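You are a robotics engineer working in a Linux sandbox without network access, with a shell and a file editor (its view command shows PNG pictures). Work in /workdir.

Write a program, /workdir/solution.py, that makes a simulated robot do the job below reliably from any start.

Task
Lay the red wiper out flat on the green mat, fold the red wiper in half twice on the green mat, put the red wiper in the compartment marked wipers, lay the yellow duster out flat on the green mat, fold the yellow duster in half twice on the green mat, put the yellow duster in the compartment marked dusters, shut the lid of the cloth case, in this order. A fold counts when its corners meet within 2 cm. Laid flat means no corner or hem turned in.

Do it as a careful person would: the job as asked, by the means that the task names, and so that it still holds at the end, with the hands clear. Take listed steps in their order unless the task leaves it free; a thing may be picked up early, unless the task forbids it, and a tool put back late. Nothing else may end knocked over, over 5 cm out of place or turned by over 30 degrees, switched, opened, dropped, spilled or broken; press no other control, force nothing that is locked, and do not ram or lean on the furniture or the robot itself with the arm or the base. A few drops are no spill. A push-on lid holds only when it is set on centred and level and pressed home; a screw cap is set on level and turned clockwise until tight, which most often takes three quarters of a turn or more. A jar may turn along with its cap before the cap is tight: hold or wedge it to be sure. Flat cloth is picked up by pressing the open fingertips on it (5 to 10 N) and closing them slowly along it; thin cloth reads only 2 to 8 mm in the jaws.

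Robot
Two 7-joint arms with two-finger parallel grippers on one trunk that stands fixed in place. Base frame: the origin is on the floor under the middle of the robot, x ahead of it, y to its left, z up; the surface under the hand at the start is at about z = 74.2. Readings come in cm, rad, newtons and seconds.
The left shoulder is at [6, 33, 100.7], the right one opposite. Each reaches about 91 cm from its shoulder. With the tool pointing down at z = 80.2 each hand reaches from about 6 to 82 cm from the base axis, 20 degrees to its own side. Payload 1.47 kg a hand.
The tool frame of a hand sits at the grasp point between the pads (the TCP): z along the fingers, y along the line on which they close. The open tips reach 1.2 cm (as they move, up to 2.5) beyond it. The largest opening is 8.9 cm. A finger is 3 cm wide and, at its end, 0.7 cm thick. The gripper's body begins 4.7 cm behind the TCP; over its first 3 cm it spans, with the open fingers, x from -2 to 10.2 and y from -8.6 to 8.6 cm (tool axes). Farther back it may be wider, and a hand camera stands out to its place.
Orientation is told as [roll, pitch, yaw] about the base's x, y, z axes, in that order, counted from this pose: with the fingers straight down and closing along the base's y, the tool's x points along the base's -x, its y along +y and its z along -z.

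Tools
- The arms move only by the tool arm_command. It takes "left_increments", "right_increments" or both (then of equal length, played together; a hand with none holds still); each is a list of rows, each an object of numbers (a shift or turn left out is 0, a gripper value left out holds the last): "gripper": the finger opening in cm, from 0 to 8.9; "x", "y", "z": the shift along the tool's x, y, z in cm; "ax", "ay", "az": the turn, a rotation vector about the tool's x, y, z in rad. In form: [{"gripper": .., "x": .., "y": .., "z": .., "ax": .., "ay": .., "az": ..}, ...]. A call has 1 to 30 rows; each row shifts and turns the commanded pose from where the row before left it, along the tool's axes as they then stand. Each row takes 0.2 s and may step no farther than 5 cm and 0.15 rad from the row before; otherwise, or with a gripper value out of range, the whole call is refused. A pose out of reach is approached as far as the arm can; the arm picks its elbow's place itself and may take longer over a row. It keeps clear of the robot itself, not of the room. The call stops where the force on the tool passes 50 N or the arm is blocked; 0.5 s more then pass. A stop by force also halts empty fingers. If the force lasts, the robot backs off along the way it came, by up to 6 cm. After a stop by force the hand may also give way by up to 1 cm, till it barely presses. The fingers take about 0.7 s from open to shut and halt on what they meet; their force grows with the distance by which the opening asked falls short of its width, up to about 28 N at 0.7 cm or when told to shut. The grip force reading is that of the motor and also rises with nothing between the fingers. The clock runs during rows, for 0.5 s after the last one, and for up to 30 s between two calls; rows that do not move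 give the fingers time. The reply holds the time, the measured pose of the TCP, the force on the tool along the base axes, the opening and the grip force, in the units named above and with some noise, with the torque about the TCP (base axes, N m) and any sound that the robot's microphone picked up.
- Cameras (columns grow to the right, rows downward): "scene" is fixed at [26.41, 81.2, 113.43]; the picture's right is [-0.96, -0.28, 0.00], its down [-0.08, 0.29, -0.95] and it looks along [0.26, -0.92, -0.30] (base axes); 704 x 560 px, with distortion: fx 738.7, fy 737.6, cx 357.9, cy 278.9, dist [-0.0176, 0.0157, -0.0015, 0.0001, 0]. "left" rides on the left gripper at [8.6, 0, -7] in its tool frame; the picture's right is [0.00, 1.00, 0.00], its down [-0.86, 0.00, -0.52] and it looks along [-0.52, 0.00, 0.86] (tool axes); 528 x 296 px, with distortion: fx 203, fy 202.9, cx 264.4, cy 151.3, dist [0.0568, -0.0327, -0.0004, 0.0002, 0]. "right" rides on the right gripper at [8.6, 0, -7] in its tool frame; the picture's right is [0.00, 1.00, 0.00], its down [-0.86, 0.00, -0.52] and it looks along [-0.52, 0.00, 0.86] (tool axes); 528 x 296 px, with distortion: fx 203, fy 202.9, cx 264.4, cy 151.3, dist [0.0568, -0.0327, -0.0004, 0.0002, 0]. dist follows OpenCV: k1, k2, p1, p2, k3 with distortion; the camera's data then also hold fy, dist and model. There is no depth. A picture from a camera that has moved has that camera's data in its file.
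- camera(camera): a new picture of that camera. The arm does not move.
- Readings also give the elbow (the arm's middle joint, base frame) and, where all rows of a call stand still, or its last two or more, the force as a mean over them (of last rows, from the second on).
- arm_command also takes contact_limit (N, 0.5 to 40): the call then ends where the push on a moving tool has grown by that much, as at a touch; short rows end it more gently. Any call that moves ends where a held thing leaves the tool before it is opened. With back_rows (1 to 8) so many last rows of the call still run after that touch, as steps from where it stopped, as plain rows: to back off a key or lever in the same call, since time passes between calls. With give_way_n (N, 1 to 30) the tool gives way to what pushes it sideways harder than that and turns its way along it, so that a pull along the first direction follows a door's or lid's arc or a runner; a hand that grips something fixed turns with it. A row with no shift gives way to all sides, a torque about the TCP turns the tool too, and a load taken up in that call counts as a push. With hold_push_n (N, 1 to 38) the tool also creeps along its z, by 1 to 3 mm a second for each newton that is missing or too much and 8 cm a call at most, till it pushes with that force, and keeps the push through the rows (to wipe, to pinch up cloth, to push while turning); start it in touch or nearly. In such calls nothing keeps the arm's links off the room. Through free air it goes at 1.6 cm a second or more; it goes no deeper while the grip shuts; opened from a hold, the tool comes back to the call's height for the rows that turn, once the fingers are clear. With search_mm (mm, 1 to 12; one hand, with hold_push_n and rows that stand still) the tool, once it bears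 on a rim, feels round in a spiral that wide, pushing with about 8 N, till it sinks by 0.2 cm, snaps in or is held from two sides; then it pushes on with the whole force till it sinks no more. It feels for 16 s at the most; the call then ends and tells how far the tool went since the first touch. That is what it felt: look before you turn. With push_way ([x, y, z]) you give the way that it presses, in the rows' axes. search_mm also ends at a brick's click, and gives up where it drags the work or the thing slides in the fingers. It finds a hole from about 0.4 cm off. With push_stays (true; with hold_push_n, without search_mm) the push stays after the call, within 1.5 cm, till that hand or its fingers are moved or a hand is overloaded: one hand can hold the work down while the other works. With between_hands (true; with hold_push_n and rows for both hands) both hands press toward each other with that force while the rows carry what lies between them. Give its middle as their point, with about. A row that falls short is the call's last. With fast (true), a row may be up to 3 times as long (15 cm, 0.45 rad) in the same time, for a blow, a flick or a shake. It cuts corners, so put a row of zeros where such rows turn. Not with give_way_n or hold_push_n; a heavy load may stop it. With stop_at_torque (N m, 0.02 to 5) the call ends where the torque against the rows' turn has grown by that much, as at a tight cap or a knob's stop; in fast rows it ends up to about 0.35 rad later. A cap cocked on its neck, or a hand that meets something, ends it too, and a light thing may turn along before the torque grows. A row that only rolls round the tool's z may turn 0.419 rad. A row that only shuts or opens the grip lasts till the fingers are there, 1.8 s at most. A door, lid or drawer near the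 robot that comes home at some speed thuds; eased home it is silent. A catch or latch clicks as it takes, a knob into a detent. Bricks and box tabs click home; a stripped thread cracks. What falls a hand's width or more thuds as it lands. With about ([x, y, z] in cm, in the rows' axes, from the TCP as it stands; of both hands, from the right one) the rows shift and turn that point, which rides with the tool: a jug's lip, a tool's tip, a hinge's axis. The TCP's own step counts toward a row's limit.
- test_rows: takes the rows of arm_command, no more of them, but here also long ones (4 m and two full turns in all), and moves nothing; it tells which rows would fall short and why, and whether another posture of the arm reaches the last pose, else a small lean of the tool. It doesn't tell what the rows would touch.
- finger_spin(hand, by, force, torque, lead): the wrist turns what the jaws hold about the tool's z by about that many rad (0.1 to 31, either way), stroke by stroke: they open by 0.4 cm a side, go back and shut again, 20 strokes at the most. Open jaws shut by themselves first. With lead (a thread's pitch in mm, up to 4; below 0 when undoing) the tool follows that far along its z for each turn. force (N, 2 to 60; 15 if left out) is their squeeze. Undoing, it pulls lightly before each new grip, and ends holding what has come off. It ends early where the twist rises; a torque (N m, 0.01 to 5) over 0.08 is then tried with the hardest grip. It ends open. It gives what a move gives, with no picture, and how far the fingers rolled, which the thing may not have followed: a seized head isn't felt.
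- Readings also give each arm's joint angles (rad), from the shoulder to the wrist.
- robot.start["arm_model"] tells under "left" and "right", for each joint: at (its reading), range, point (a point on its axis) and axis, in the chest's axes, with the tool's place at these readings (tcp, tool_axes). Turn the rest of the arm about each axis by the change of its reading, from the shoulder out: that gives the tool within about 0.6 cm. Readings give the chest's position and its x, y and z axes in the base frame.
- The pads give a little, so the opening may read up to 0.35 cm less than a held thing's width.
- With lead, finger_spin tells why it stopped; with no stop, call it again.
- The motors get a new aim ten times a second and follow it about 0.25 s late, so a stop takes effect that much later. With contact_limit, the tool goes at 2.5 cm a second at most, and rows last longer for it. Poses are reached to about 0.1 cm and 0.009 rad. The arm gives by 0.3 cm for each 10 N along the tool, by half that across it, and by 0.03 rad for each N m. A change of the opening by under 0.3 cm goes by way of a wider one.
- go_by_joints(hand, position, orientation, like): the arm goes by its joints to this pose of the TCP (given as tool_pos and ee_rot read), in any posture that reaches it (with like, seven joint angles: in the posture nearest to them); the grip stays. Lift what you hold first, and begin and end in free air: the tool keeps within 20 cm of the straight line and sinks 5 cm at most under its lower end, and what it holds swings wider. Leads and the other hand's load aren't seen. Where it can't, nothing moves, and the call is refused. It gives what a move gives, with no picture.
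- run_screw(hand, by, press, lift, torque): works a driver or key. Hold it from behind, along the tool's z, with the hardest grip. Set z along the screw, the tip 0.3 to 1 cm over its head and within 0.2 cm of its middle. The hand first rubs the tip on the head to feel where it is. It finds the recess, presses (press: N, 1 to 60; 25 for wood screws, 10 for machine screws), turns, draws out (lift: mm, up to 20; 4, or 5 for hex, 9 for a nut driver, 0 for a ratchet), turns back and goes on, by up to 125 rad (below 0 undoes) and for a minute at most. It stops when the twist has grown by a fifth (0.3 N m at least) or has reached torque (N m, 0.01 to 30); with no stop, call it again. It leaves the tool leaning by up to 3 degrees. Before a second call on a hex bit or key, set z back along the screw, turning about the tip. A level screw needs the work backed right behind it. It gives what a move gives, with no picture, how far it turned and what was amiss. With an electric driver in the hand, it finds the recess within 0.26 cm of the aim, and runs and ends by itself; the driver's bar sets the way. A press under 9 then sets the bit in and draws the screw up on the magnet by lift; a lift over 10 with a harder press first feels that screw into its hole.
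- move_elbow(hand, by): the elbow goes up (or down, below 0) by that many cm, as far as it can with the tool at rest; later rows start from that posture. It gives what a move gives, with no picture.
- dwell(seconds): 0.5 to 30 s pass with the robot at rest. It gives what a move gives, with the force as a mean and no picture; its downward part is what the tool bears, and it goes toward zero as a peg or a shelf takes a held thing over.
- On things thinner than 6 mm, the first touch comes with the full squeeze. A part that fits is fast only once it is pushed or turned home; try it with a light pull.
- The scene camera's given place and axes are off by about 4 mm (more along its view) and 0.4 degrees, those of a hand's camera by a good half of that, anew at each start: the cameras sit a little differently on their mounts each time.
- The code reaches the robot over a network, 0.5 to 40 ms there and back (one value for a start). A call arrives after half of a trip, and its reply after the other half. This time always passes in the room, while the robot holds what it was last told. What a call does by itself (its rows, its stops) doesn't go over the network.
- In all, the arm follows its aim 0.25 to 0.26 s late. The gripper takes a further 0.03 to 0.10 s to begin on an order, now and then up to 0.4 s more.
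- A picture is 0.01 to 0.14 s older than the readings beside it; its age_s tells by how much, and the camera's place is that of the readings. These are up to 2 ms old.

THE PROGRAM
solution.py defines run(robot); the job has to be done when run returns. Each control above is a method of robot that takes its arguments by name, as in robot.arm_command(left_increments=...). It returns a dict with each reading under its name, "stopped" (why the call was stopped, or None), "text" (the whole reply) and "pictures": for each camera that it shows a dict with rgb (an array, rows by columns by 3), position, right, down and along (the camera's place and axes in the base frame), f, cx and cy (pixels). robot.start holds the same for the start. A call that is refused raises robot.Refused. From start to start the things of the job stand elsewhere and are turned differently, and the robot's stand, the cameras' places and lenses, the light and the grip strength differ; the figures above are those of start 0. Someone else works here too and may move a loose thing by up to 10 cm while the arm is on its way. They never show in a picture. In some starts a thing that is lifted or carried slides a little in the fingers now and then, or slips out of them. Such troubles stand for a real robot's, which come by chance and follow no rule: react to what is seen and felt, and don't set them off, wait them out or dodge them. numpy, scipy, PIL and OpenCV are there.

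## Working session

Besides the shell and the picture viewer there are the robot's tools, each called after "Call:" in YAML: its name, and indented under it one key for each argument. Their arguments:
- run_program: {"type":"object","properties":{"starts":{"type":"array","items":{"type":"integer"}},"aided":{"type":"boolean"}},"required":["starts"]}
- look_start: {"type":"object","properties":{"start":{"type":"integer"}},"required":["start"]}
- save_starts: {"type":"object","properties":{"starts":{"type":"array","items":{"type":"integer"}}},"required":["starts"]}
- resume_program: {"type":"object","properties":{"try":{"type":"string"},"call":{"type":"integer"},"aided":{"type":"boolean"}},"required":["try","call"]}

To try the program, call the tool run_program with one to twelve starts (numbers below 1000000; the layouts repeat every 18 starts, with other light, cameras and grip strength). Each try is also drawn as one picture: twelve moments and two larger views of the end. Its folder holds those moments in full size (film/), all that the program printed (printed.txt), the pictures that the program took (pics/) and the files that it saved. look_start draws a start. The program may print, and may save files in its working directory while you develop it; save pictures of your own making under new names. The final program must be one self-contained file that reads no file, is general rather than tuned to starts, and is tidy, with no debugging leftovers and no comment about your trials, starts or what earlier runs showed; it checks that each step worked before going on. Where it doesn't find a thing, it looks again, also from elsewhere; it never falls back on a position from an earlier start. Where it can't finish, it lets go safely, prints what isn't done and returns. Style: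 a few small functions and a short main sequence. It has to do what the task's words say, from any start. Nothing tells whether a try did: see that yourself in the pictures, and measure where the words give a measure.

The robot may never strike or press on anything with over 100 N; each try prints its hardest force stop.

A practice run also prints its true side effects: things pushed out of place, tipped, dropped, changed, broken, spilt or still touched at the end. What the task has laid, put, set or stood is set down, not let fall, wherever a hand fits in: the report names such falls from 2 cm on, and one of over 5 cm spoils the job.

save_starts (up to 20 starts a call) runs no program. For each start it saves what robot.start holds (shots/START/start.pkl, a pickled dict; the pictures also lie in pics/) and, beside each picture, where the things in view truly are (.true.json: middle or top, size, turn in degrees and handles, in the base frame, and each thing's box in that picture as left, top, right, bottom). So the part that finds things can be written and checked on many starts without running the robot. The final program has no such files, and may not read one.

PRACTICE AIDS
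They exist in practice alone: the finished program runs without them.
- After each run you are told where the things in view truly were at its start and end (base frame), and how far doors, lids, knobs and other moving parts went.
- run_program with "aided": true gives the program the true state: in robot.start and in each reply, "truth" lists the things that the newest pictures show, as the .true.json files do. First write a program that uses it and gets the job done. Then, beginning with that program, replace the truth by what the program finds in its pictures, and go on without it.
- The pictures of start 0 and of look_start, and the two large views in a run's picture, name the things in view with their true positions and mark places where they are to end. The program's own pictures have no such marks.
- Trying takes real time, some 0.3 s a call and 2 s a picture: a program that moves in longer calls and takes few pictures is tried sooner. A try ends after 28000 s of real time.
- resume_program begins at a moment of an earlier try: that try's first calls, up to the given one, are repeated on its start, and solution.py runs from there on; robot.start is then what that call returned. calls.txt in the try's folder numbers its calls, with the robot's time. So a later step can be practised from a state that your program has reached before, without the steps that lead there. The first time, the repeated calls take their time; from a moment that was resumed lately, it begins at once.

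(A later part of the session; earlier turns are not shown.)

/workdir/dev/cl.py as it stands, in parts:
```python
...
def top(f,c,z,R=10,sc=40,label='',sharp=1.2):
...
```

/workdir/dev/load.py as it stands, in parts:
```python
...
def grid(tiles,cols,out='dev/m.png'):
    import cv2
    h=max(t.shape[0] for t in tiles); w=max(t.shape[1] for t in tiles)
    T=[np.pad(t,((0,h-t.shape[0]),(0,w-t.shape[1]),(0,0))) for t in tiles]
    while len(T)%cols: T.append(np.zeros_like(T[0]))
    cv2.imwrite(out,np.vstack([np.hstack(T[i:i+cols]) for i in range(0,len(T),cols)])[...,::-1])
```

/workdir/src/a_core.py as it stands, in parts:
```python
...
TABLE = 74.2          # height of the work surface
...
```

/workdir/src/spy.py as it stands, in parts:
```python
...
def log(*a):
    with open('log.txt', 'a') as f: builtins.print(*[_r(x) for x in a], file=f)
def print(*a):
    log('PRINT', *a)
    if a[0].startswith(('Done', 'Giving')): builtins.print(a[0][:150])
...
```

```bash
cd /workdir; sed -n 420,600p src/c_cloth.py; cat dev/x3.py; cat src/spy.py; cat src/b.sh
```

```text
        except Trouble as trouble:
            print(f"laying out the {colour} cloth: {trouble}; going on")
            rig.retreat()
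            cloth = find_cloth(rig, colour, work_spot(mat, 3.5), 52, CLEAR)
    raise Trouble(f"the {colour} cloth does not come to lie flat")


# ---------------------------------------------------------------- folding and stowing

STRIP = np.radians(60)   # the way the first fold faces, at which both arms have room for the second
FOLD_TRACK = [(-11, 14), (-8.5, 12.2), (-2.5, 7.2), (3.5, 2.7), (5.2, 1.6)]
STOW_TRACK = [(-6.5, 16), (-8.0, 14.8), (-8.0, 13.6), (-5.5, 12.3), (-0.5, 7.6), (3.7, 3.3), (5.0, 2.1)]


def fold_down(rig, goal, angle, sense):
    pair = Pair(rig)
    pair.bring(goal - sense * 11 * way(angle), angle, (16.5, 16.5), 10)
    pair.lay(goal, angle, sense, FOLD_TRACK)


def fold_first(rig, mat, colour, cloth):
    """Folds the flat cloth into a strip, and gives the strip's outline."""
    middles = cloth.threads(X).mean(1)
    heading = bearing(middles[0] - middles[1])
    pick(rig, {h: Grasp(aim(h, middle, PINCH_Z, heading), 0) for h, middle in zip(HANDS, middles)})
    spot = work_spot(mat, np.array([3.0, 5.0]))
    fold_down(rig, spot, STRIP, 1)
    strip = find_cloth(rig, colour, spot, 38)
    if np.abs(strip.lengths(way(STRIP)) - SIDE / 2).max() > 0.8 or np.abs(strip.lengths(leftward(way(STRIP))) - SIDE).max() > 1.2:
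        raise Trouble("the corners of the first fold do not meet")
    return strip


def bare_hem(rig, colour, spot, inward):
    """Slides the strip's upper layer back till a fingertip fits on the lower hem; gives that hem's middle and the width bared."""
    hold = aim("right", spot + 3.5 * inward, PINCH_Z, bearing(inward))
    hover(rig, {"right": hold}, PINCH)
    for _ in range(5):
        edge, bared = find_hems(rig.look("right"), colour, spot, inward)
        if 1.4 < bared < 2.5:
            return spot + edge * inward, bared
        press = pose(spot + (edge + bared + 2.0) * inward, PINCH_Z + 0.1, hold[3])
        slide(rig, {"right": press}, (1.9 - bared + 0.5 * np.sign(1.9 - bared)) * inward, 5.0)
        rig.move({"right": [shifted(rig.where("right"), z=1.5), shifted(hold, z=3.5)]}, 8)
    raise Trouble("the strip's lower hem cannot be bared")


def fold_second(rig, mat, colour, strip, sense):
    """Folds the strip into a packet whose new fold faces along x, in the given sense; gives the packet's outline.

    On the mat a pinch takes the top layer alone. So the open edge is pinched up by its bared lower hem,
    the upper layer is slid home over the ridge that this leaves, and the ridge is then taken with both layers.
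    """
    hem, fold = strip.threads(leftward(way(STRIP))).mean(1)
    inward = unit(fold - hem)
    hem, bared = bare_hem(rig, colour, hem - 2.0 * inward, inward)

    def on_hem(depth, z):
        return aim("right", hem + depth * inward, PINCH_Z + z, bearing(inward))

    poses = {"left": aim("left", fold + 1.4 * inward, PINCH_Z + 0.1, bearing(-inward)), "right": on_hem(bared - 1.9, 0.1)}
    hover(rig, poses, PINCH)
    descend(rig, poses)
    stroke(rig, {h: Grasp(p, 0) for h, p in poses.items()}, PINCH, 0, PRESS)
    check_hold(rig, HANDS)
    rig.move({"right": [on_hem(bared - 1.9, 0.3)]}, 5)
    rig.grip(["right"], 4.0)
    rig.move({"right": [on_hem(bared - 1.9, 0.9), on_hem(bared - 0.1, 0.9)]}, 5)
    slide(rig, {"right": on_hem(bared - 0.1, 0.2)}, -(bared + 0.2) * inward, 5.0)
    rig.move({"right": [on_hem(-0.2, 0.9), on_hem(1.2, 0.9), on_hem(1.2, 0.6)]}, 5)
    rig.grip(HANDS, 0)
    rig.move({h: [shifted(rig.where(h), z=TABLE + 5.2 - rig.where(h)[2])] for h in HANDS}, 5, grip=0)
    check_hold(rig, HANDS)
    spot = np.clip([47.5, 10.0], mat - 11.5, mat + 11.5)
    fold_down(rig, spot, 0.0, sense)
    return find_packet(rig, colour, spot, LOW, TABLE + 0.6)


def find_packet(rig, colour, spot, height, z):
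    """The twice folded cloth's outline, if its layers cover one another."""
    packet = find_cloth(rig, colour, spot, 26 if height == LOW else 34, height, z)
    if np.abs(np.array([packet.lengths(X), packet.lengths(Y)]) - SIDE / 2).max() > 1.8:
        raise Trouble("the packet's corners do not meet")
    return packet


def stow(rig, mat, case, colour, packet, sense):
    """Fetches the case, with the cloth's compartment next to the packet, and lays the packet in."""
    goal = np.array([max(mat[0] - 13.5, 45), packet.edge[:, 1].min() - 22.5, np.pi * (sense > 0)])
    persist(rig, move_case, mat, case, goal)
    packet = find_packet(rig, colour, packet.middle, CLEAR, TABLE + 0.6)
    left, right = packet.threads(sense * X)[::sense, 0]
    across = unit(left - right)
    ahead = -sense * leftward(across)
    grasps = {h: Grasp(aim(h, (left + right) / 2 - 0.85 * ahead + side * 6.4 * across, PINCH_Z + 0.5, bearing(-side * across),
                           -0.1 * ahead - side * 0.07 * across), sense * side) for h, side in zip(HANDS, (1, -1))}
    hover(rig, {h: g.pose for h, g in grasps.items()}, 3.8, 4, CLEAR)
    pinch(rig, grasps, 3.8)
    pair, angle = Pair(rig), wrapped(2 * case[2]) / 2
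    spot = on_case(case, [0, -sense * CASE_HALF[1] / 2, 0])[:2]
    pair.carry([(pair.centre - back * ahead, height) for back, height in ((2, 8), (6, 14), (8, 20))], pair.angle, 10)
    pair.carry([(spot - sense * 5 * way(angle), 20)], angle, 8)
    pair.lay(spot, angle, sense, STOW_TRACK, 7)
    if np.abs(find_packet(rig, colour, spot, CLEAR, TABLE + 1.0).edge - spot).max() > CASE_HALF[0] + 0.5:
        raise Trouble("the packet does not lie within its compartment")


# ---------------------------------------------------------------- the job

def park_case(rig, mat, case):
    persist(rig, move_case, mat, case, np.array([*(mat - [2, 47]), -np.pi / 2]))


def free_cloth(rig, mat, case, colour):
    """Takes the cloth off the case if it lies in or on it; gives its place."""
    for _ in range(4):
        cloth = find_cloth(rig, colour, work_spot(mat, 8), 52, CLEAR)
        if (np.abs((cloth.edge - case[:2]) @ np.column_stack([way(case[2]), leftward(way(case[2]))])) > CASE_HALF - 1).any(1).all():
            return cloth.middle
        fetch(rig, mat, cloth, PINCH_Z + 0.5)
    raise Trouble(f"the {colour} cloth does not come off the case")


def put_away(rig, mat, case, colour, sense):
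    """Lays a cloth out, folds it twice and stows it; begins anew if a step goes wrong."""
    spot = mat + [0.0, 38.0]
    for _ in range(6):
        park_case(rig, mat, case)
        cloth = lay_flat(rig, mat, colour, spot)
        try:
            strip = fold_first(rig, mat, colour, cloth)
            packet = fold_second(rig, mat, colour, strip, sense)
            return stow(rig, mat, case, colour, packet, sense)
        except Trouble as trouble:
            print(f"the {colour} cloth: {trouble}; laying it out anew")
            rig.retreat()
            spot = persist(rig, free_cloth, mat, case, colour)
    raise Trouble(f"the {colour} cloth keeps losing its shape")


def run(robot):
    rig = Rig(robot)
    undone = ["fold and stow the red wiper", "fold and stow the yellow duster", "put the case back and shut its lid"]
    try:
        rig.retreat()
        mat, home = persist(rig, survey)
        case = home.copy()
        park_case(rig, mat, case)
        persist(rig, calibrate, mat)
        for colour, sense in (("red", 1), ("yellow", -1)):
            put_away(rig, mat, case, colour, sense)
            undone.pop(0)
        persist(rig, move_case, mat, case, home - [*(1.5 * outward("right", home)), 0])
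        persist(rig, shut_lid, mat, case)
        print("Done: both cloths are folded and in the shut case.")
    except (Trouble, robot.Refused) as trouble:
        print(f"Giving up, as {trouble}. Not done: {'; '.join(undone)}.")
    rig.retreat()

VARIANTS = [('B', 4.4, 'land', 2.4), ('C', 6.0, 'land', 2.4), ('D', 6.0, 'land', 3.6), ('E', 4.4, 'low', 2.2), ('F', 6.0, 'low', 2.2)]
def fold_second(rig, mat, colour, strip, sense, variant):
    name, gather, mode, landing = variant
    log('>>', 'fold_second' + name)
    hem, fold = strip.threads(leftward(way(STRIP))).mean(1)
    inward = unit(fold - hem)
    hem, bared = bare_hem(rig, colour, hem - 2.0 * inward, inward)
    def on_hem(depth, z):
        return aim("right", hem + depth * inward, PINCH_Z + z, bearing(inward))
    dz = tips(gather) - tips(PINCH)
    poses = {"left": aim("left", fold + 1.4 * inward, PINCH_Z + 0.1 + dz, bearing(-inward)), "right": on_hem(bared - 1.9, 0.1 + dz)}
    hover(rig, poses, gather)
    descend(rig, poses)
    stroke(rig, {h: Grasp(p, 0) for h, p in poses.items()}, gather, 0, PRESS)
    check_hold(rig, HANDS)
    rig.move({"right": [on_hem(bared - 1.9, 0.3)]}, 5)
    rig.grip(["right"], landing)
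    if mode == 'land':
        rig.move({"right": [on_hem(bared - 1.9, 4.2), on_hem(bared + 0.2, 4.2)]}, 6)
    else:
        rig.move({"right": [on_hem(bared - 1.9, 0.7), on_hem(bared + 0.2, 0.7)]}, 5)
    log('SNAP a'); rig.look('right')
    slide(rig, {"right": on_hem(bared + 0.2, 0.2)}, -(bared + 0.2) * inward, 5.0)
    log('SNAP b'); rig.look('right')
    stroke(rig, {"right": Grasp(None, 0)}, landing, 0, 5.0)
    rig.grip(HANDS, 0)
    log('SNAP c'); rig.look('right')
    rig.move({h: [shifted(rig.where(h), z=TABLE + 5.2 - rig.where(h)[2])] for h in HANDS}, 5, grip=0)
    log('SNAP d'); rig.look('right')
    check_hold(rig, HANDS)
    spot = np.clip([47.5, 10.0], mat - 11.5, mat + 11.5)
    fold_down(rig, spot, 0.0, sense)
    return find_cloth(rig, colour, spot, 26, LOW, TABLE + 0.6)

class Late(Exception): pass
_lay_out = lay_out
def lay_out(rig, *a):
    if time.time() - rig.robot.t0 > 5400: raise Late()
    return _lay_out(rig, *a)
def experiment(robot):
    rig = Rig(robot)
    rig.retreat()
    mat, home = persist(rig, survey)
    case = home.copy()
    colour, sense = (("red", 1), ("yellow", -1))[START % 2]
    park_case(rig, mat, case)
    persist(rig, calibrate, mat)
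    spot, k = mat + [0.0, 38.0], START
    with suppress(Late):
        while time.time() - rig.robot.t0 < 5200:
            try:
                cloth = lay_flat(rig, mat, colour, spot)
                spot = mat
                strip = fold_first(rig, mat, colour, cloth)
                k += 1
                fold_second(rig, mat, colour, strip, sense, VARIANTS[k % 5])
            except Trouble as e:
                log('FAILED', e); rig.retreat()
    rig.retreat()


# ================================================================ development hooks
import os, glob, builtins, traceback
START = int(os.getcwd().split('start')[-1].split('_')[0]) if 'start' in os.getcwd() else -1
def _r(x):
    if isinstance(x, (np.ndarray, float, np.floating)): return np.round(np.asarray(x, float), 2).tolist()
    if isinstance(x, (tuple, list)): return [_r(y) for y in x]
    if isinstance(x, Outline):
        d = way(STRIP) if 380 < x.area < 500 else X
        return f'area={x.area:.0f} whole={x.whole} mid={_r(x.middle)} short={x.shortages(X).max():.1f}/{x.shortages(Y).max():.1f} size={_r(np.r_[x.lengths(d), x.lengths(leftward(d))])} blunt={len(x.blunt_corners())} flaw={x.flaw():.2f}'
    if isinstance(x, dict): return {k: _r(v) for k, v in x.items()}
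    return x
def log(*a):
    with open('log.txt', 'a') as f: builtins.print(*[_r(x) for x in a], file=f)
def print(*a):
    log('PRINT', *a)
    if a[0].startswith(('Done', 'Giving')): builtins.print(a[0][:150])
class Spy:
    def __init__(self, robot):
        self.r = robot; self.start = robot.start; self.Refused = robot.Refused; self.n = 0; self.t0 = time.time(); self.truth = {}
    def __getattr__(self, name):
        def call(**kw):
            try: r = getattr(self.r, name)(**kw)
            except self.Refused as e:
                log('REFUSED', name, str(e)[:200]); raise
            self.n += 1
            for t in r.get('truth') or []: self.truth[t['name']] = t
            if name == 'camera':
                log(f'#{self.n} pic', max(glob.glob('pics/*.png'), key=lambda f: int(f[5:].split('_')[0])), *([] if kw['camera'] == 'scene' else [Rig.where(RIG, kw['camera']), RIG.opening(kw['camera'])]))
            elif 'time_s' in r:
                hs = [h for h in HANDS if h + '_increments' in kw or kw.get('hand') == h] or HANDS
                log(f"#{self.n} t={r['time_s']} real={time.time()-self.t0:.0f}", '' if name == 'arm_command' else name, *[f"{h[0]}:{r[h+'_tool_pos']} f={r[h+'_ft_force']} w={r[h+'_gripper_width']} q={np.round(r[h+'_joint angles'],1).tolist()} ez={r[h+'_elbow'][2]:.0f}".replace(', ', ',') for h in hs], str(r['stopped'] or '')[:110], *[l for l in r['text'].split('\n') if 'sound' in l or 'short' in l or 'heard' in l])
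            return r
        return call
def _wrap(name, enter):
    f = globals()[name]
    def g(*a, **k):
        if enter: log('>>', name + (f"{'+-'[int(a[2].sum() < 0)]}{'xy'[int(a[2][1] != 0)]}{a[3]:.0f}" if name == 'drag' else ''))
        out = f(*a, **k)
        if not enter: log('==', name, out, *([(t['centre'], t['yaw']) for t in [RIG.robot.truth.get('cloth case')] if t] if name == 'fit_case' else []))
        if name == 'calibrate': log('MOUNT', json.dumps(RIG.mounts['right'].tolist()))
        return out
    g.__name__ = name; globals()[name] = g
import json
for _n in 'find_cloth find_hems fit_case find_mat is_shut'.split(): _wrap(_n, False)
for _n in 'calibrate carry_case open_up lay_out drag iron fetch lay_flat fold_first fold_second fold_down stow shut_lid put_away'.split(): _wrap(_n, True)
_init = Rig.__init__
def _rig_init(self, robot):
    global RIG
    RIG = self; _init(self, Spy(robot))
Rig.__init__ = _rig_init
_run = run
def run(robot):
    try: (experiment if 'experiment' in globals() else _run)(robot)
    except Exception:
        log('CRASH', traceback.format_exc()); builtins.print(traceback.format_exc()[-300:])
#!/bin/bash
# b.sh final | b.sh [extra files]
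cd /workdir
if [ "$1" = final ]; then cat src/a_core.py src/b_case.py src/c_cloth.py > solution.py; else cat src/a_core.py src/b_case.py src/c_cloth.py src/spy.py "$@" > solution.py; fi
python3 -c "import ast;ast.parse(open('solution.py').read())"
```

```bash
cd /workdir; cat src/b_case.py
```

```text
# ---------------------------------------------------------------- the mat and the case

MAT_HALF = 21.0
CASE_HALF = np.array([9.7, 19.2])   # half its depth (front to hinge) and half its length
CASE_HEIGHT = 4.5
HINGE = np.array([9.9, 4.7])        # from the middle of the foot: backward, up
LID = 20.9
LID_OPEN = np.radians(110)
FORK = 5.8                          # the opening with which the fingers straddle the lid


def find_mat(views):
    """The middle of the green mat, or None unless the pictures show all of its sides."""
    points = from_cells(np.argwhere(opened(sum(v.from_above(v.colour["green"]) for v in views) > 0.6, 7)))
    if len(points) * CELL ** 2 > 300:
        low, high = np.percentile(points, 0.1, axis=0), np.percentile(points, 99.9, axis=0)
        if np.abs((high - low) / 2 - MAT_HALF).max() < 1.5:
            return (low + high) / 2


def mat_border(view, mat):
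    """The picture's points where the mat meets the bare table."""
    green, near_table = opened(view.colour["green"], 3), grown(view.colour["pale"], 7) & view.clear
    steps = [np.argwhere((np.diff(green, axis=a) != 0) & np.delete(near_table, 0, a)) + 0.5 * np.eye(2)[a] for a in (0, 1)]
    pixels = np.vstack(steps)[:, ::-1]
    pixels = pixels[np.abs(pixels[:, 0] - view.camera["cx"]) < 0.9 * view.camera["f"]]
    return pixels[np.abs(np.abs(on_plane(view.camera, pixels, TABLE) - mat).max(1) - MAT_HALF) < 1.5]


def calibrate(rig, mat):
    """Finds how the right camera really sits on its hand, from pictures of the mat taken with the hand turned three ways."""
    rig.mounts["right"] = np.zeros(6)
    views = [rig.look_down(mat + [0, side], 44, CLEAR, turn) for side, turn in
             ((min(-10, -16 - mat[1]), 1.9), (-2, np.pi), (min(8, 5 - mat[1]), 4.7))]
    borders = [(v.camera, mat_border(v, mat)) for v in views]
    if min(len(pixels) for _, pixels in borders) < 150:
        raise Trouble("too little of the mat is to be seen")

    def misfit(x):
        points = np.vstack([on_plane(remounted(camera, x[:6]), pixels, TABLE) for camera, pixels in borders]) - x[6:8]
        off = np.abs(points @ np.column_stack([way(x[10]), leftward(way(x[10]))])) - x[8:10]
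        return np.r_[off.max(1), 20 * x[:3], 0.3 * x[3:6]]

    rig.mounts["right"] = least_squares(misfit, np.r_[np.zeros(6), mat, MAT_HALF, MAT_HALF, 0], loss="soft_l1", f_scale=0.15).x[:6]


def on_case(case, points):
    """Points (toward the hinge, along it, up) of a case at (x, y, turn), in the base frame."""
    points, back = np.asarray(points, float), way(case[2])
    return np.concatenate([case[:2] + points[..., :1] * back + points[..., 1:2] * leftward(back),
                           TABLE - 0.1 + points[..., 2:]], -1)


def on_lid(angle, out, side):
    return np.array([HINGE[0] - out * np.cos(angle), side, HINGE[1] + out * np.sin(angle)])


def case_faces(angle):
    """The outlines of the case's foot, walls and lid, in its own frame."""
    ring = np.array([[-1, -1], [-1, 1], [1, 1], [1, -1]]) * CASE_HALF
    faces = [[[*p, 0] for p in ring]]
    faces += [[[*a, 0], [*b, 0], [*b, CASE_HEIGHT], [*a, CASE_HEIGHT]] for a, b in zip(ring, np.roll(ring, 1, 0))]
    faces += [[on_lid(angle, out, side * CASE_HALF[1]) for out, side in ((0, -1), (0, 1), (LID, 1), (LID, -1))]]
    faces = np.array(faces, float)
    share = np.linspace(0, 1, 6, endpoint=False)[:, None]
    return (faces[:, :, None] * (1 - share) + np.roll(faces, -1, 1)[:, :, None] * share).reshape(len(faces), -1, 3)


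def case_evidence(view):
    """+1 where the picture shows the case or what lies in it, -1 where it shows something else."""
    blue = opened(view.colour["blue"], 3)
    outlines, _ = cv2.findContours(blue, cv2.RETR_EXTERNAL, cv2.CHAIN_APPROX_SIMPLE)
    solid = cv2.drawContours(np.zeros_like(blue), outlines, -1, 1, -1) > 0
    other = view.colour["pale"] | view.colour["green"]
    return (np.where(solid, 1, np.where(other, -1, 0)) * view.clear).astype(np.float32)


def case_shadow(view, case, angle):
    """The share of each pixel that a case with its lid at an angle would cover."""
    drawn = np.zeros(view.clear.shape, np.uint8)
    for outline in view.pixels(on_case(case, case_faces(angle)))[0]:
        cv2.fillPoly(drawn, [np.int32(np.clip(outline, -2000, 2000) * 16)], 255, cv2.LINE_AA, 4)
    return drawn / np.float32(255)


def case_overlap(views, case, angle):
    """The overlap, from 0 to 1, of a case standing there with the patch that the pictures show in its place."""
    both = either = 0
    for view in views:
        signs, drawn = case_evidence(view), case_shadow(view, case, angle) > 0.5
        parts = cv2.connectedComponents(np.uint8(signs > 0))[1]
        patch = np.isin(parts, parts[drawn & (signs > 0)])
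        both, either = both + (patch & drawn).sum(), either + (patch | drawn & (signs < 0)).sum()
    return both / max(either, 3000)


def rough_cases(views, evidence, angle):
    """For every way that the case may be turned, its best place in a coarse search of the whole table."""
    body = [[a, b, 2.0] for a in (-8, 0, 8) for b in (-17, -8, 0, 8, 17)]
    spots = np.array(body + [on_lid(angle, out, b) for out in (9, 18) for b in (-17, -8, 0, 8, 17)])
    maps = {z: sum(v.from_above(e, TABLE + z) for v, e in zip(views, evidence)) for z in set(spots[:, 2])}
    places = np.stack(np.meshgrid(np.arange(34, 86, 1.5), np.arange(-70, 30, 1.5)), -1)
    for turn in np.radians(np.arange(0, 360, 10)):
        offsets = on_case(np.array([0, 0, turn]), spots)[:, :2]
        score = sum(maps[z][tuple(np.int32(to_cells(places + d)).transpose(2, 0, 1))] for d, z in zip(offsets, spots[:, 2]))
        yield np.array([*places.reshape(-1, 2)[gaussian_filter(score, 1.5).argmax()], turn])


def fit_case(views, angle=LID_OPEN, overlap=0.93):
    """The (x, y, turn) of the case with its lid at an angle, or None unless the pictures bear it out."""
    evidence = [case_evidence(v) for v in views]

    def misfit(case):
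        return -sum(cv2.sumElems(case_shadow(view, case, angle) * signs)[0] for view, signs in zip(views, evidence))

    def refined(case, size):
        simplex = case + np.vstack([np.zeros(3), np.diag([size, size, size / 20])])
        return minimize(misfit, case, method="Nelder-Mead", options={"initial_simplex": simplex, "xatol": size / 25, "fatol": 5}).x

    case = refined(min((refined(c, 3.0) for c in sorted(rough_cases(views, evidence, angle), key=misfit)[:4]), key=misfit), 0.8)
    seen = np.any([v.sample(v.clear, on_case(case, case_faces(angle)[:1])) > 0.5 for v in views], 0).mean()
    return case if case_overlap(views, case, angle) > overlap and seen > 0.7 else None


def survey(rig):
    """Finds the mat and the case."""
    views = [View(rig.robot.start["pictures"][h]) for h in HANDS] + [rig.look_down(LOOKOUTS[0], 54, CLEAR)]
    for spot in LOOKOUTS[1:]:
        views.append(rig.look_down(spot, 54, CLEAR))
        mat, case = find_mat(views), fit_case(views)
        if mat is not None and case is not None:
            return mat, case
    raise Trouble("the mat or the case is not to be seen")


def find_case(rig, guess):
    """Looks for the open case where it is thought to be, then all over the table."""
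    views = []
    for spot in [guess[:2] + [4, 0], *LOOKOUTS]:
        views.append(rig.look_down(spot, 50, CLEAR))
        case = fit_case(views)
        if case is not None and np.linalg.norm(case[:2] - spot) > 12:
            case = fit_case([rig.look_down(case[:2] + [4, 0], 50, CLEAR)])
        if case is not None:
            return case
    raise Trouble("the open case is not to be seen")


def carry_case(rig, case, goal, turning_spot):
    """Lifts the case a little by its divider, turns it over a free spot and sets it down at the goal."""
    first, last = (aim("right", c[:2] + 2.0 * way(c[2]), TABLE + 4.4, c[2]) for c in (case, goal))
    rig.travel({"right": shifted(first, z=6)}, CLEAR, grip=2.8)
    if case_overlap([rig.look("right")], case, LID_OPEN) < 0.9 or not rig.move({"right": [first]}, contact_limit=8):
        raise Trouble("the case is no longer where it was seen")
    rig.grip(["right"], 0)
    rig.rise(["right"], 2.0, 5)
    if not rig.holds("right") or rig.state["right_ft_force"][2] > -4:
        raise Trouble("the case has not come up with the hand")
    stops = [pose(turning_spot, first[2], p[3]) for p in (first, last) if abs(last[3] - first[3]) > 0.4] + [last]
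    rig.move({"right": [shifted(p, z=2.0) for p in stops]}, 12)
    rig.move({"right": [shifted(last, z=-0.6)]}, contact_limit=14)
    rig.grip(["right"], 2.0)
    rig.rise(["right"], 7)


def move_case(rig, mat, case, goal):
    """Carries the case till it is seen to stand at the goal. The array `case` follows its place."""
    for _ in range(4):
        case[:] = find_case(rig, case)
        if np.linalg.norm(case[:2] - goal[:2]) < 2 and abs(wrapped(case[2] - goal[2])) < 0.2:
            return
        carry_case(rig, case, goal, np.array([max(mat[0], 50), mat[1] - 35]))
        case[:] = goal
    raise Trouble("the case does not get to its place")


def lid_path(hand, case, side, slant, flip):
    """The poses by which the open fingers straddle the lid's front edge (side 0) or a side edge, and lead it down."""
    path = []
    for angle in np.linspace(LID_OPEN, 0.1, 22):
        out, under = np.array([-np.cos(angle), 0, np.sin(angle)]), np.array([-np.sin(angle), 0, -np.cos(angle)])
        spot = on_lid(angle, LID - 3 * abs(side), side * CASE_HALF[1])
        finger = unit([0.7 * slant - 0.3, -side, -1] if side else [np.interp(angle, [0.3, 1.57], [0.9, 0]), slant, -1])
        jaw = flip * unit(np.cross(out if side else [0, 1, 0], finger))
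        spot -= np.interp(angle, [1.1, 1.57], [FORK / 2, 0]) * jaw * np.sign(jaw @ under)
        spot += (np.interp(angle, [0, 1.2], [1.4, 2.5]) - tips(FORK)) * finger
        place, frame = on_case(case, spot), Rotation.from_euler("z", case[2]).apply([np.cross(jaw, finger), jaw, finger]).T
        path.append(pose_of(place, frame, bearing(outward(hand, place)) + LEAST_TURN[hand] + np.pi))
    back, away = -6 * axes(path[0])[:, 2], 3.0 * (side * leftward(way(case[2])) if side else -way(case[2]))
    return [shifted(path[0], back[:2], back[2]), *path, shifted(path[-1], away, -1.5), shifted(path[-1], 1.3 * away, 4)]


def awkwardness(hand, mat, path):
    """How near a path takes the arm to its limits and to the other arm, and the hand to the table or the wall behind it."""
    hull = np.array([p[:3] + np.array([[11, 0, -7], [0, 7.5, -6], [0, -7.5, -6], [0, 0, -30]]) @ axes(p).T for p in path])
    spans, turn = [stretch(hand, p) for p in path], max(abs(twist(hand, p)) for p in path)
    crowding = 36 - np.linalg.norm(hull - SHOULDER[hand] * [1, -1, 1], axis=-1).min()
    excess = [max(spans) - 61, 30 - min(spans), 10 * (turn - 2.4), crowding, TABLE + 2.5 - hull[..., 2].min(), hull[..., 0].max() - mat[0] - 31]
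    return np.maximum(excess, 0).sum() + 0.3 * turn


def shut_lid(rig, mat, case):
    """Leads the lid down between the open fingers, and checks that the case is shut."""
    plans = [(hand, lid_path(hand, case, side, slant, flip), 0.5 * abs(side) + abs(slant))
             for hand, side, slant, flip in product(HANDS, (0, 1, -1), (0, 0.5, -0.5, 1, -1), (1, -1))]
    hand, path = cheapest([(cost + awkwardness(hand, mat, path), (hand, path)) for hand, path, cost in plans])[1]
    rig.travel({hand: path[0]}, CLEAR, grip=FORK)
    if not (rig.move({hand: path[1:2]}, contact_limit=8) and rig.move({hand: path[2:]}, contact_limit=14)):
        back = -6 * axes(rig.where(hand))[:, 2]
        rig.move({hand: [shifted(rig.where(hand), back[:2], back[2])]}, 8)
    if not is_shut(rig, case):
        case[:] = find_case(rig, case)
        raise Trouble("the lid is not shut")


def is_shut(rig, case):
    """Whether the case is seen with its lid down and no cloth showing."""
    view = rig.look_down(case[:2] + [4, 0], 50, CLEAR)
    found = fit_case([view], angle=0.0, overlap=0.78)
    return found is not None and max(view.sample(view.colour[c], on_case(found, case_faces(0.0))).mean() for c in ("red", "yellow")) < 0.05
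```

```bash
cd /workdir; cat dev/pk.py; cat dev/lg.sh; for s in 0 1 2 5 7 9 10 11 12 14 15 16; do python3 - <<EOF
import re
L=open('runs/025_start$s/log.txt').read().split('\n')
for i,l in enumerate(L):
    if l.startswith('>> fold_secondB'):
        out=[]
        for m in L[i+1:i+60]:
            if m.startswith('== find_hems'): out.append('H'+m[13:])
            elif m.startswith('SNAP'): out.append(m[5:])
            elif m.startswith('#') and 'pic' not in m:
                w=re.findall(r'([lr]):\S+ f=\S+ w=(\S+)',m)
                if any(float(x[1])<1 for x in w): out.append('/'.join(a+b for a,b in w))
            elif m.startswith('== find_cloth'): out.append(m[m.find('size'):m.find('blunt')]); break
            elif m.startswith('FAILED'): out.append(m); break
        print($s, i, ' '.join(out))
EOF
done
```

```text
# pk.py RUN [variants] : table + top views of the packets by fold-2 variant ; pk.py RUN V snaps -> wrist snaps
import sys,glob; A=sys.argv[1:]
exec(open('/workdir/dev/cl.py').read().split("if __name__")[0])
S=[]
for d in sorted(glob.glob(f'/workdir/runs/{A[0]}_*'),key=lambda d:int(d.split('start')[1])):
    cur=None; st=d.split('start')[1]; prev=''
    for l in open(d+'/log.txt'):
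        m=re.match(r'#(\d+) pic (\S+)',l)
        if m:
            n,pic=m.groups()
            if cur and prev.startswith('SNAP'): cur['snap'][prev.split()[1]]=f'{d}/{pic}'
        if l.startswith('>> fold_second'): cur=dict(v=l.split()[1][11:],st=st,n=n,snap={},w='',size=None,strip=last); S.append(cur)
        elif l.startswith('== find_cloth'):
            last=re.search(r'size=(\[.*\])',l).group(1)
            if cur and cur['size'] is None and 'down' in cur:
                cur['size']=eval(last); cur['pic']=f'{d}/{pic}'; cur['c']=eval(re.search(r'mid=(\[.*?\])',l).group(1)); cur['area']=re.search(r'area=(\d+)',l).group(1); cur=None
        elif cur and l.startswith('== find_hems'): cur['bared']=eval(l[13:])[1]
        elif cur and l.startswith('>> fold_down'): cur['down']=1; cur['w']=ws
        elif cur and l.startswith('FAILED'): cur['fail']=l[7:100].strip(); cur=None
        if 'w=' in l and l.count('w=')==2: ws=re.findall(r'w=([\d.]+)',l)
        prev=l
S.sort(key=lambda s:s['v']); tiles=[]
for s in S:
    if len(A)>1 and s['v'] not in A[1]: continue
    if len(A)<3: print(s['v'],s['st'],s['n'],'bared',s.get('bared'),*s['w'],s.get('area'),s['size'],s.get('fail',''))
    if len(A)>2:
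        for k in A[2]:
            if k in s['snap']:
                im=cv2.resize(np.uint8(load(s['snap'][k])['rgb'])[130:296,30:498],None,fx=1.0,fy=1.0); cv2.putText(im,f"{s['v']} {s['st']}#{s['n']} {k}",(5,15),0,.5,(255,255,255)); tiles.append(im)
            else: tiles.append(np.zeros((166,468,3),np.uint8))
    elif s['size']: tiles.append(top(s['pic'],s['c'],TABLE+.6,10,12,f"{s['v']} {s['st']}#{s['n']}"))
grid(tiles,len(A[2]) if len(A)>2 else 8,'/workdir/dev/m.png')
#!/bin/bash
# lg.sh RUN_START from to [q]: compact log lines
cd /workdir; python3 - "$@" <<'PY'
import sys,re
r,s=sys.argv[1].split('_'); a,b=int(sys.argv[2]),int(sys.argv[3]); n=0
for l in open(f'runs/{r}_start{s}/log.txt'):
    if l.startswith('#'): n=int(l.split()[0][1:])
    if a<=n<=b:
        l=re.sub(r' real=\d+','',l.rstrip())
        l=re.sub(r'l:\[4[78]\.\d+,(49|50)\.\d+,1(09|10)\.\d+\][^:]*?ez=\d+','',l); l=re.sub(r'r:\[4[78]\.\d+,-5[12]\.\d+,1(09|10)\.\d+\][^:]*?ez=\d+','',l)
        if len(sys.argv)<5: l=re.sub(r' q=\[.*?\] ez=\d+','',l)
        l=l.replace('the force on the tool changed by as much as was asked','CONTACT').split('; the commanded')[0]
        print(l[:220])
PY
1 689 H[0.05, 0.0] H[0.45, 1.7] l0.76/r0.28 r0.28 a b r0.47 l0.76/r0.47 c l0.18/r0.47 d l0.18/r0.39 l0.18/r0.39 size=[15.25, 15.12, 14.84, 14.72] 
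2 842 H[0.1, 0.0] H[0.35, 2.05] l0.85/r0.18 r0.18 a b r0.27 l0.85/r0.27 c l0.2/r0.27 d l0.2/r0.27 l0.2/r0.27 size=[16.32, 14.81, 17.15, 15.13] 
7 488 H[0.05, 0.0] H[0.6, 1.35] H[0.6, 2.0] l0.8/r0.35 r0.29 a b l0.8/r1.04 c l0.16/r1.04 d l0.16/r1.04 l0.16/r1.04 size=[16.32, 15.23, 14.85, 16.46] 
9 253 H[0.1, 0.0] H[0.55, 1.25] H[0.55, 1.98] l0.82/r0.27 r0.27 a b r0.45 l0.76/r0.45 c l0.19/r0.45 d l0.19/r0.45 l0.19/r0.45 size=[15.71, 15.86, 14.71, 14.2] 
10 868 H[0.15, 0.0] H[0.55, 1.65] l0.65/r0.22 r0.22 a b r0.45 l0.65/r0.45 c l0.18/r0.45 d l0.18/r0.45 l0.18/r0.45 size=[15.59, 15.4, 14.84, 14.6] 
11 712 H[0.2, 0.0] H[0.9, 1.45] l0.79/r0.29 r0.3 a b r0.42 l0.79/r0.42 c l0.22/r0.42 d l0.22/r0.42 l0.22/r0.42 size=[15.77, 15.52, 15.04, 15.13] 
14 159 H[0.05, 0.0] H[0.65, 1.05] H[0.7, 1.85] l0.77/r0.27 r0.27 a b r0.83 l0.76/r0.83 c l0.23/r0.75 d l0.23/r0.75 l0.23/r0.75 size=[15.47, 15.58, 14.8, 14.85] 
15 970 H[-0.0, 0.0] H[0.47, 1.72] l0.65/r0.29 r0.29 a b r0.74 l0.65/r0.74 c l0.21/r0.71 d l0.21/r0.65 l0.21/r0.69 size=[15.11, 15.21, 14.85, 14.96] 
16 660 H[0.1, 0.0] H[0.55, 1.7] l0.77/r0.23 r0.2 a b r0.24 l0.77/r0.24 c l0.75/r0.24 d l0.25/r0.24 l0.25/r0.24 size=[16.94, 14.94, 19.1, 14.9] 
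```

```bash
cd /workdir; cat dev/tips.py; cat dev/cl.py; python3 dev/pk.py 025 BCDEF | head -50
```

```text
# tips.py run_start ... : zoom on the four-tip corner and the hem-side fold corner of every packet picture (ticks = 1 cm)
import sys; A=sys.argv[1:]
exec(open('/workdir/dev/cl.py').read().split("if __name__")[0]); exec(open('/workdir/src/b_case.py').read()); exec(open('/workdir/src/c_cloth.py').read())
tiles=[]
for spec in A:
    run=spec.replace('_','_start'); prev=''
    for step,n,pic,c,flaw in finds(run):
        v=View(load(pic)); dist=v.camera['position'][2]-TABLE
        if dist>36: continue
        z=TABLE+(0.6 if dist<30 else 1.0)
        col,o=min(((col,Outline(v,col,z)) for col in ('red','yellow')),key=lambda o: np.linalg.norm(o[1].middle-c) if o[1].found else 1e9)
        if o.area>300 or (dist>30 and c[1]>-18 and prev=='fold_down'): prev=step; continue
        prev=step
        s=1 if col=='red' else -1; fr=o.frame(); p=fr[np.argmax(fr@[-s,-1])]
        t=top(pic,p+[1.2*s,1.2],z,3.5,35,f'{spec} #{n} '+('mat' if dist<30 else 'case'),1.5)
        for k in range(7): cv2.line(t,(k*35,240),(k*35,245),(255,255,255));cv2.line(t,(240,k*35),(245,k*35),(255,255,255))
        tiles.append(t)
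grid(tiles,6,'/workdir/dev/m.png')
# cl.py COLS R SC spec...   spec = run_start:sel  sel = comma list of indices into find_cloth results, or step name (first find_cloth(s) after step), 'all'
import sys,re
sys.path.insert(0,'/workdir/dev'); exec(open('/workdir/dev/load.py').read()); exec(open('/workdir/src/a_core.py').read())
def top(f,c,z,R=10,sc=40,label='',sharp=1.2):
    v=View(load(f)); s=np.arange(R,-R,-1/sc)
    P=np.dstack([c[0]+s[:,None]+0*s[None],c[1]+s[None]+0*s[:,None],np.full((len(s),len(s)),z)])
    im=np.dstack([v.sample(v.camera['rgb'][...,i],P) for i in range(3)])
    g=im.mean(-1,keepdims=True); im=im+sharp*(g-cv2.GaussianBlur(g,(0,0),sc*.4)[...,None])
    im=np.uint8(np.clip(im,0,255)).copy()
    for k in range(0,int(2*R),2): cv2.line(im,(int(k*sc),0),(int(k*sc),6),(255,255,255));cv2.line(im,(0,int(k*sc)),(6,int(k*sc)),(255,255,255))
    cv2.putText(im,label,(10,22),0,.5,(255,255,255))
    return im
def finds(run):
    out=[];step=''
    for l in open(f'/workdir/runs/{run}/log.txt'):
        m=re.match(r'#(\d+) pic (\S+)',l)
        if m: n,pic=m.groups()
        if l.startswith('>>'): step=l.split()[1]
        if l.startswith('== find_cloth'):
            m=re.search(r'mid=\[(.*?), (.*?)\].*flaw=(.*)',l); out.append((step,n,f'/workdir/runs/{run}/{pic}',(float(m.group(1)),float(m.group(2))),m.group(3)))
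    return out
if __name__=='__main__':
    cols,R,sc=int(sys.argv[1]),float(sys.argv[2]),float(sys.argv[3]); tiles=[]
    for spec in sys.argv[4:]:
        run,sel=spec.split(':'); run=run.replace('_','_start'); F=finds(run)
        for k in sel.split(','):
            L=F if k=='all' else [F[int(k)]] if re.match(r'-?\d+$',k) else F[slice(*[int(x) if x else None for x in k.split('~')])] if '~' in k else [f for f in F if f[0]==k]
            for step,n,pic,c,flaw in L: tiles.append(top(pic,c,TABLE+(0.6 if R<13 else .3),R,sc,f'{run} #{n} {step} {flaw}'))
    grid(tiles,cols,'/workdir/dev/m.png')
B 1 578 bared 1.7 0.18 0.47 225 [15.25, 15.12, 14.84, 14.72] 
B 2 703 bared 2.05 0.2 0.27 249 [16.32, 14.81, 17.15, 15.13] 
B 7 405 bared 2.0 0.16 1.04 274 [16.32, 15.23, 14.85, 16.46] 
B 9 210 bared 1.98 0.19 0.45 224 [15.71, 15.86, 14.71, 14.2] 
B 10 720 bared 1.65 0.18 0.45 226 [15.59, 15.4, 14.84, 14.6] 
B 11 586 bared 1.45 0.22 0.42 237 [15.77, 15.52, 15.04, 15.13] 
B 14 133 bared 1.85 0.23 0.75 227 [15.47, 15.58, 14.8, 14.85] 
B 15 803 bared 1.72 0.21 0.71 220 [15.11, 15.21, 14.85, 14.96] 
B 16 548 bared 1.7 0.75 0.24 264 [16.94, 14.94, 19.1, 14.9] 
C 0 266 bared 2.23 0.75 0.4 229 [15.26, 15.04, 14.61, 15.5] 
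C 1 802 bared 1.5 0.24 0.34 230 [13.7, 16.91, 14.13, 14.73] 
C 5 91 bared 1.6 0.27 0.43 220 [15.22, 13.38, 14.35, 15.53] 
C 7 553 bared 1.7 0.34 0.41 237 [14.83, 16.72, 14.3, 15.57] 
C 10 163 bared 1.75 0.34 0.36 224 [15.27, 15.89, 14.42, 15.01] 
C 14 261 bared 1.57 0.69 0.69 221 [15.17, 14.84, 14.71, 14.68] 
C 15 139 bared 1.7 0.67 0.45 235 [14.82, 16.21, 14.98, 15.78] 
C 16 793 bared 2.0 0.21 0.52 222 [14.62, 14.23, 15.18, 15.75] 
D 0 427 bared 2.03 0.19 0.45 246 [16.36, 15.58, 12.76, 15.54] 
D 1 93 bared 1.75 0.26 0.4 239 [16.01, 17.82, 14.53, 14.38] 
D 5 275 bared 1.55 0.2 0.44 241 [17.11, 16.09, 15.16, 14.39] 
D 7 818 bared 2.0 0.36 0.39 219 [15.01, 15.58, 14.65, 12.13] 
D 10 384 bared 1.65 0.65 0.4 221 [14.77, 15.88, 13.98, 14.66] 
D 11 124 bared 1.8 0.75 0.45 229 [15.38, 15.72, 14.77, 15.43] 
D 14 391 bared 1.48 None None a move was stopped (stopped in row 7 (right hand): the held thing left the tool; the commande
D 15 231 bared 1.98 None None a hand has no cloth
D 16 90 bared 2.15 0.21 0.47 218 [14.63, 14.19, 16.04, 14.66] 
E 0 626 bared 1.9 0.22 0.39 223 [15.32, 15.58, 14.67, 14.64] 
E 1 208 bared 1.8 0.18 0.36 232 [15.27, 16.22, 14.88, 15.0] 
E 2 201 bared 2.35 None None a move was stopped (stopped in row 30 (right hand): the force on the tool passed its limit at
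E 5 379 bared 1.85 0.27 0.37 235 [15.98, 15.5, 15.04, 15.28] 
E 7 177 bared 1.95 0.19 0.42 221 [15.28, 15.15, 14.96, 14.63] 
E 10 543 bared 2.25 None None a hand has no cloth
E 11 317 bared 1.8 0.19 0.34 235 [15.4, 16.17, 15.34, 14.99] 
E 12 150 bared 1.7 0.23 0.42 240 [14.31, 15.45, 16.92, 15.06] 
E 14 740 bared 1.85 0.22 0.35 232 [15.29, 16.06, 14.99, 15.29] 
E 15 367 bared 1.53 0.23 0.27 223 [15.3, 15.69, 14.9, 14.8] 
E 16 311 bared 1.85 0.23 0.29 228 [15.11, 15.34, 15.4, 15.29] 
F 1 305 bared 1.45 0.19 0.34 252 [16.8, 17.57, 15.12, 14.81] 
F 2 342 bared 2.21 0.8 0.41 229 [14.99, 16.49, 15.09, 14.95] 
F 7 285 bared 1.9 0.21 0.45 223 [15.15, 15.51, 14.2, 14.25] 
F 10 596 bared 1.85 0.8 0.37 232 [15.78, 16.89, 13.48, 13.98] 
F 11 428 bared 1.65 0.19 0.37 224 [14.33, 16.33, 15.04, 15.03] 
F 12 708 bared 2.0 0.27 0.25 238 [15.4, 14.79, 15.25, 15.55] 
F 14 838 bared 1.9 0.68 0.3 227 [15.33, 16.29, 14.31, 15.41] 
F 15 570 bared 2.2 0.26 0.24 219 [14.49, 14.74, 13.33, 14.64] 
F 16 403 bared 1.93 0.19 0.31 229 [14.33, 16.59, 15.91, 15.05] 
```

```bash
cd /workdir; cat > dev/pz.py <<'EOF'
# pz.py RUN V SC [starts] : big top views of packets of a fold-2 variant
import sys; B=sys.argv[1:]; sys.argv=['x',B[0],'#']
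exec(open('/workdir/dev/pk.py').read().split('S.sort')[0])
T=[top(s['pic'],s['c'],TABLE+.6,9.5,float(B[2]),f"{s['v']} {s['st']}#{s['n']} {s['size']}",1.6) for s in S if s['v'] in B[1] and s['size'] and (len(B)<4 or s['st'] in B[3:])]
grid(T,3,'/workdir/dev/m.png')
EOF
python3 dev/pz.py 025 B 26 1 9 10 11 14 15
```

```text
(no output)
```

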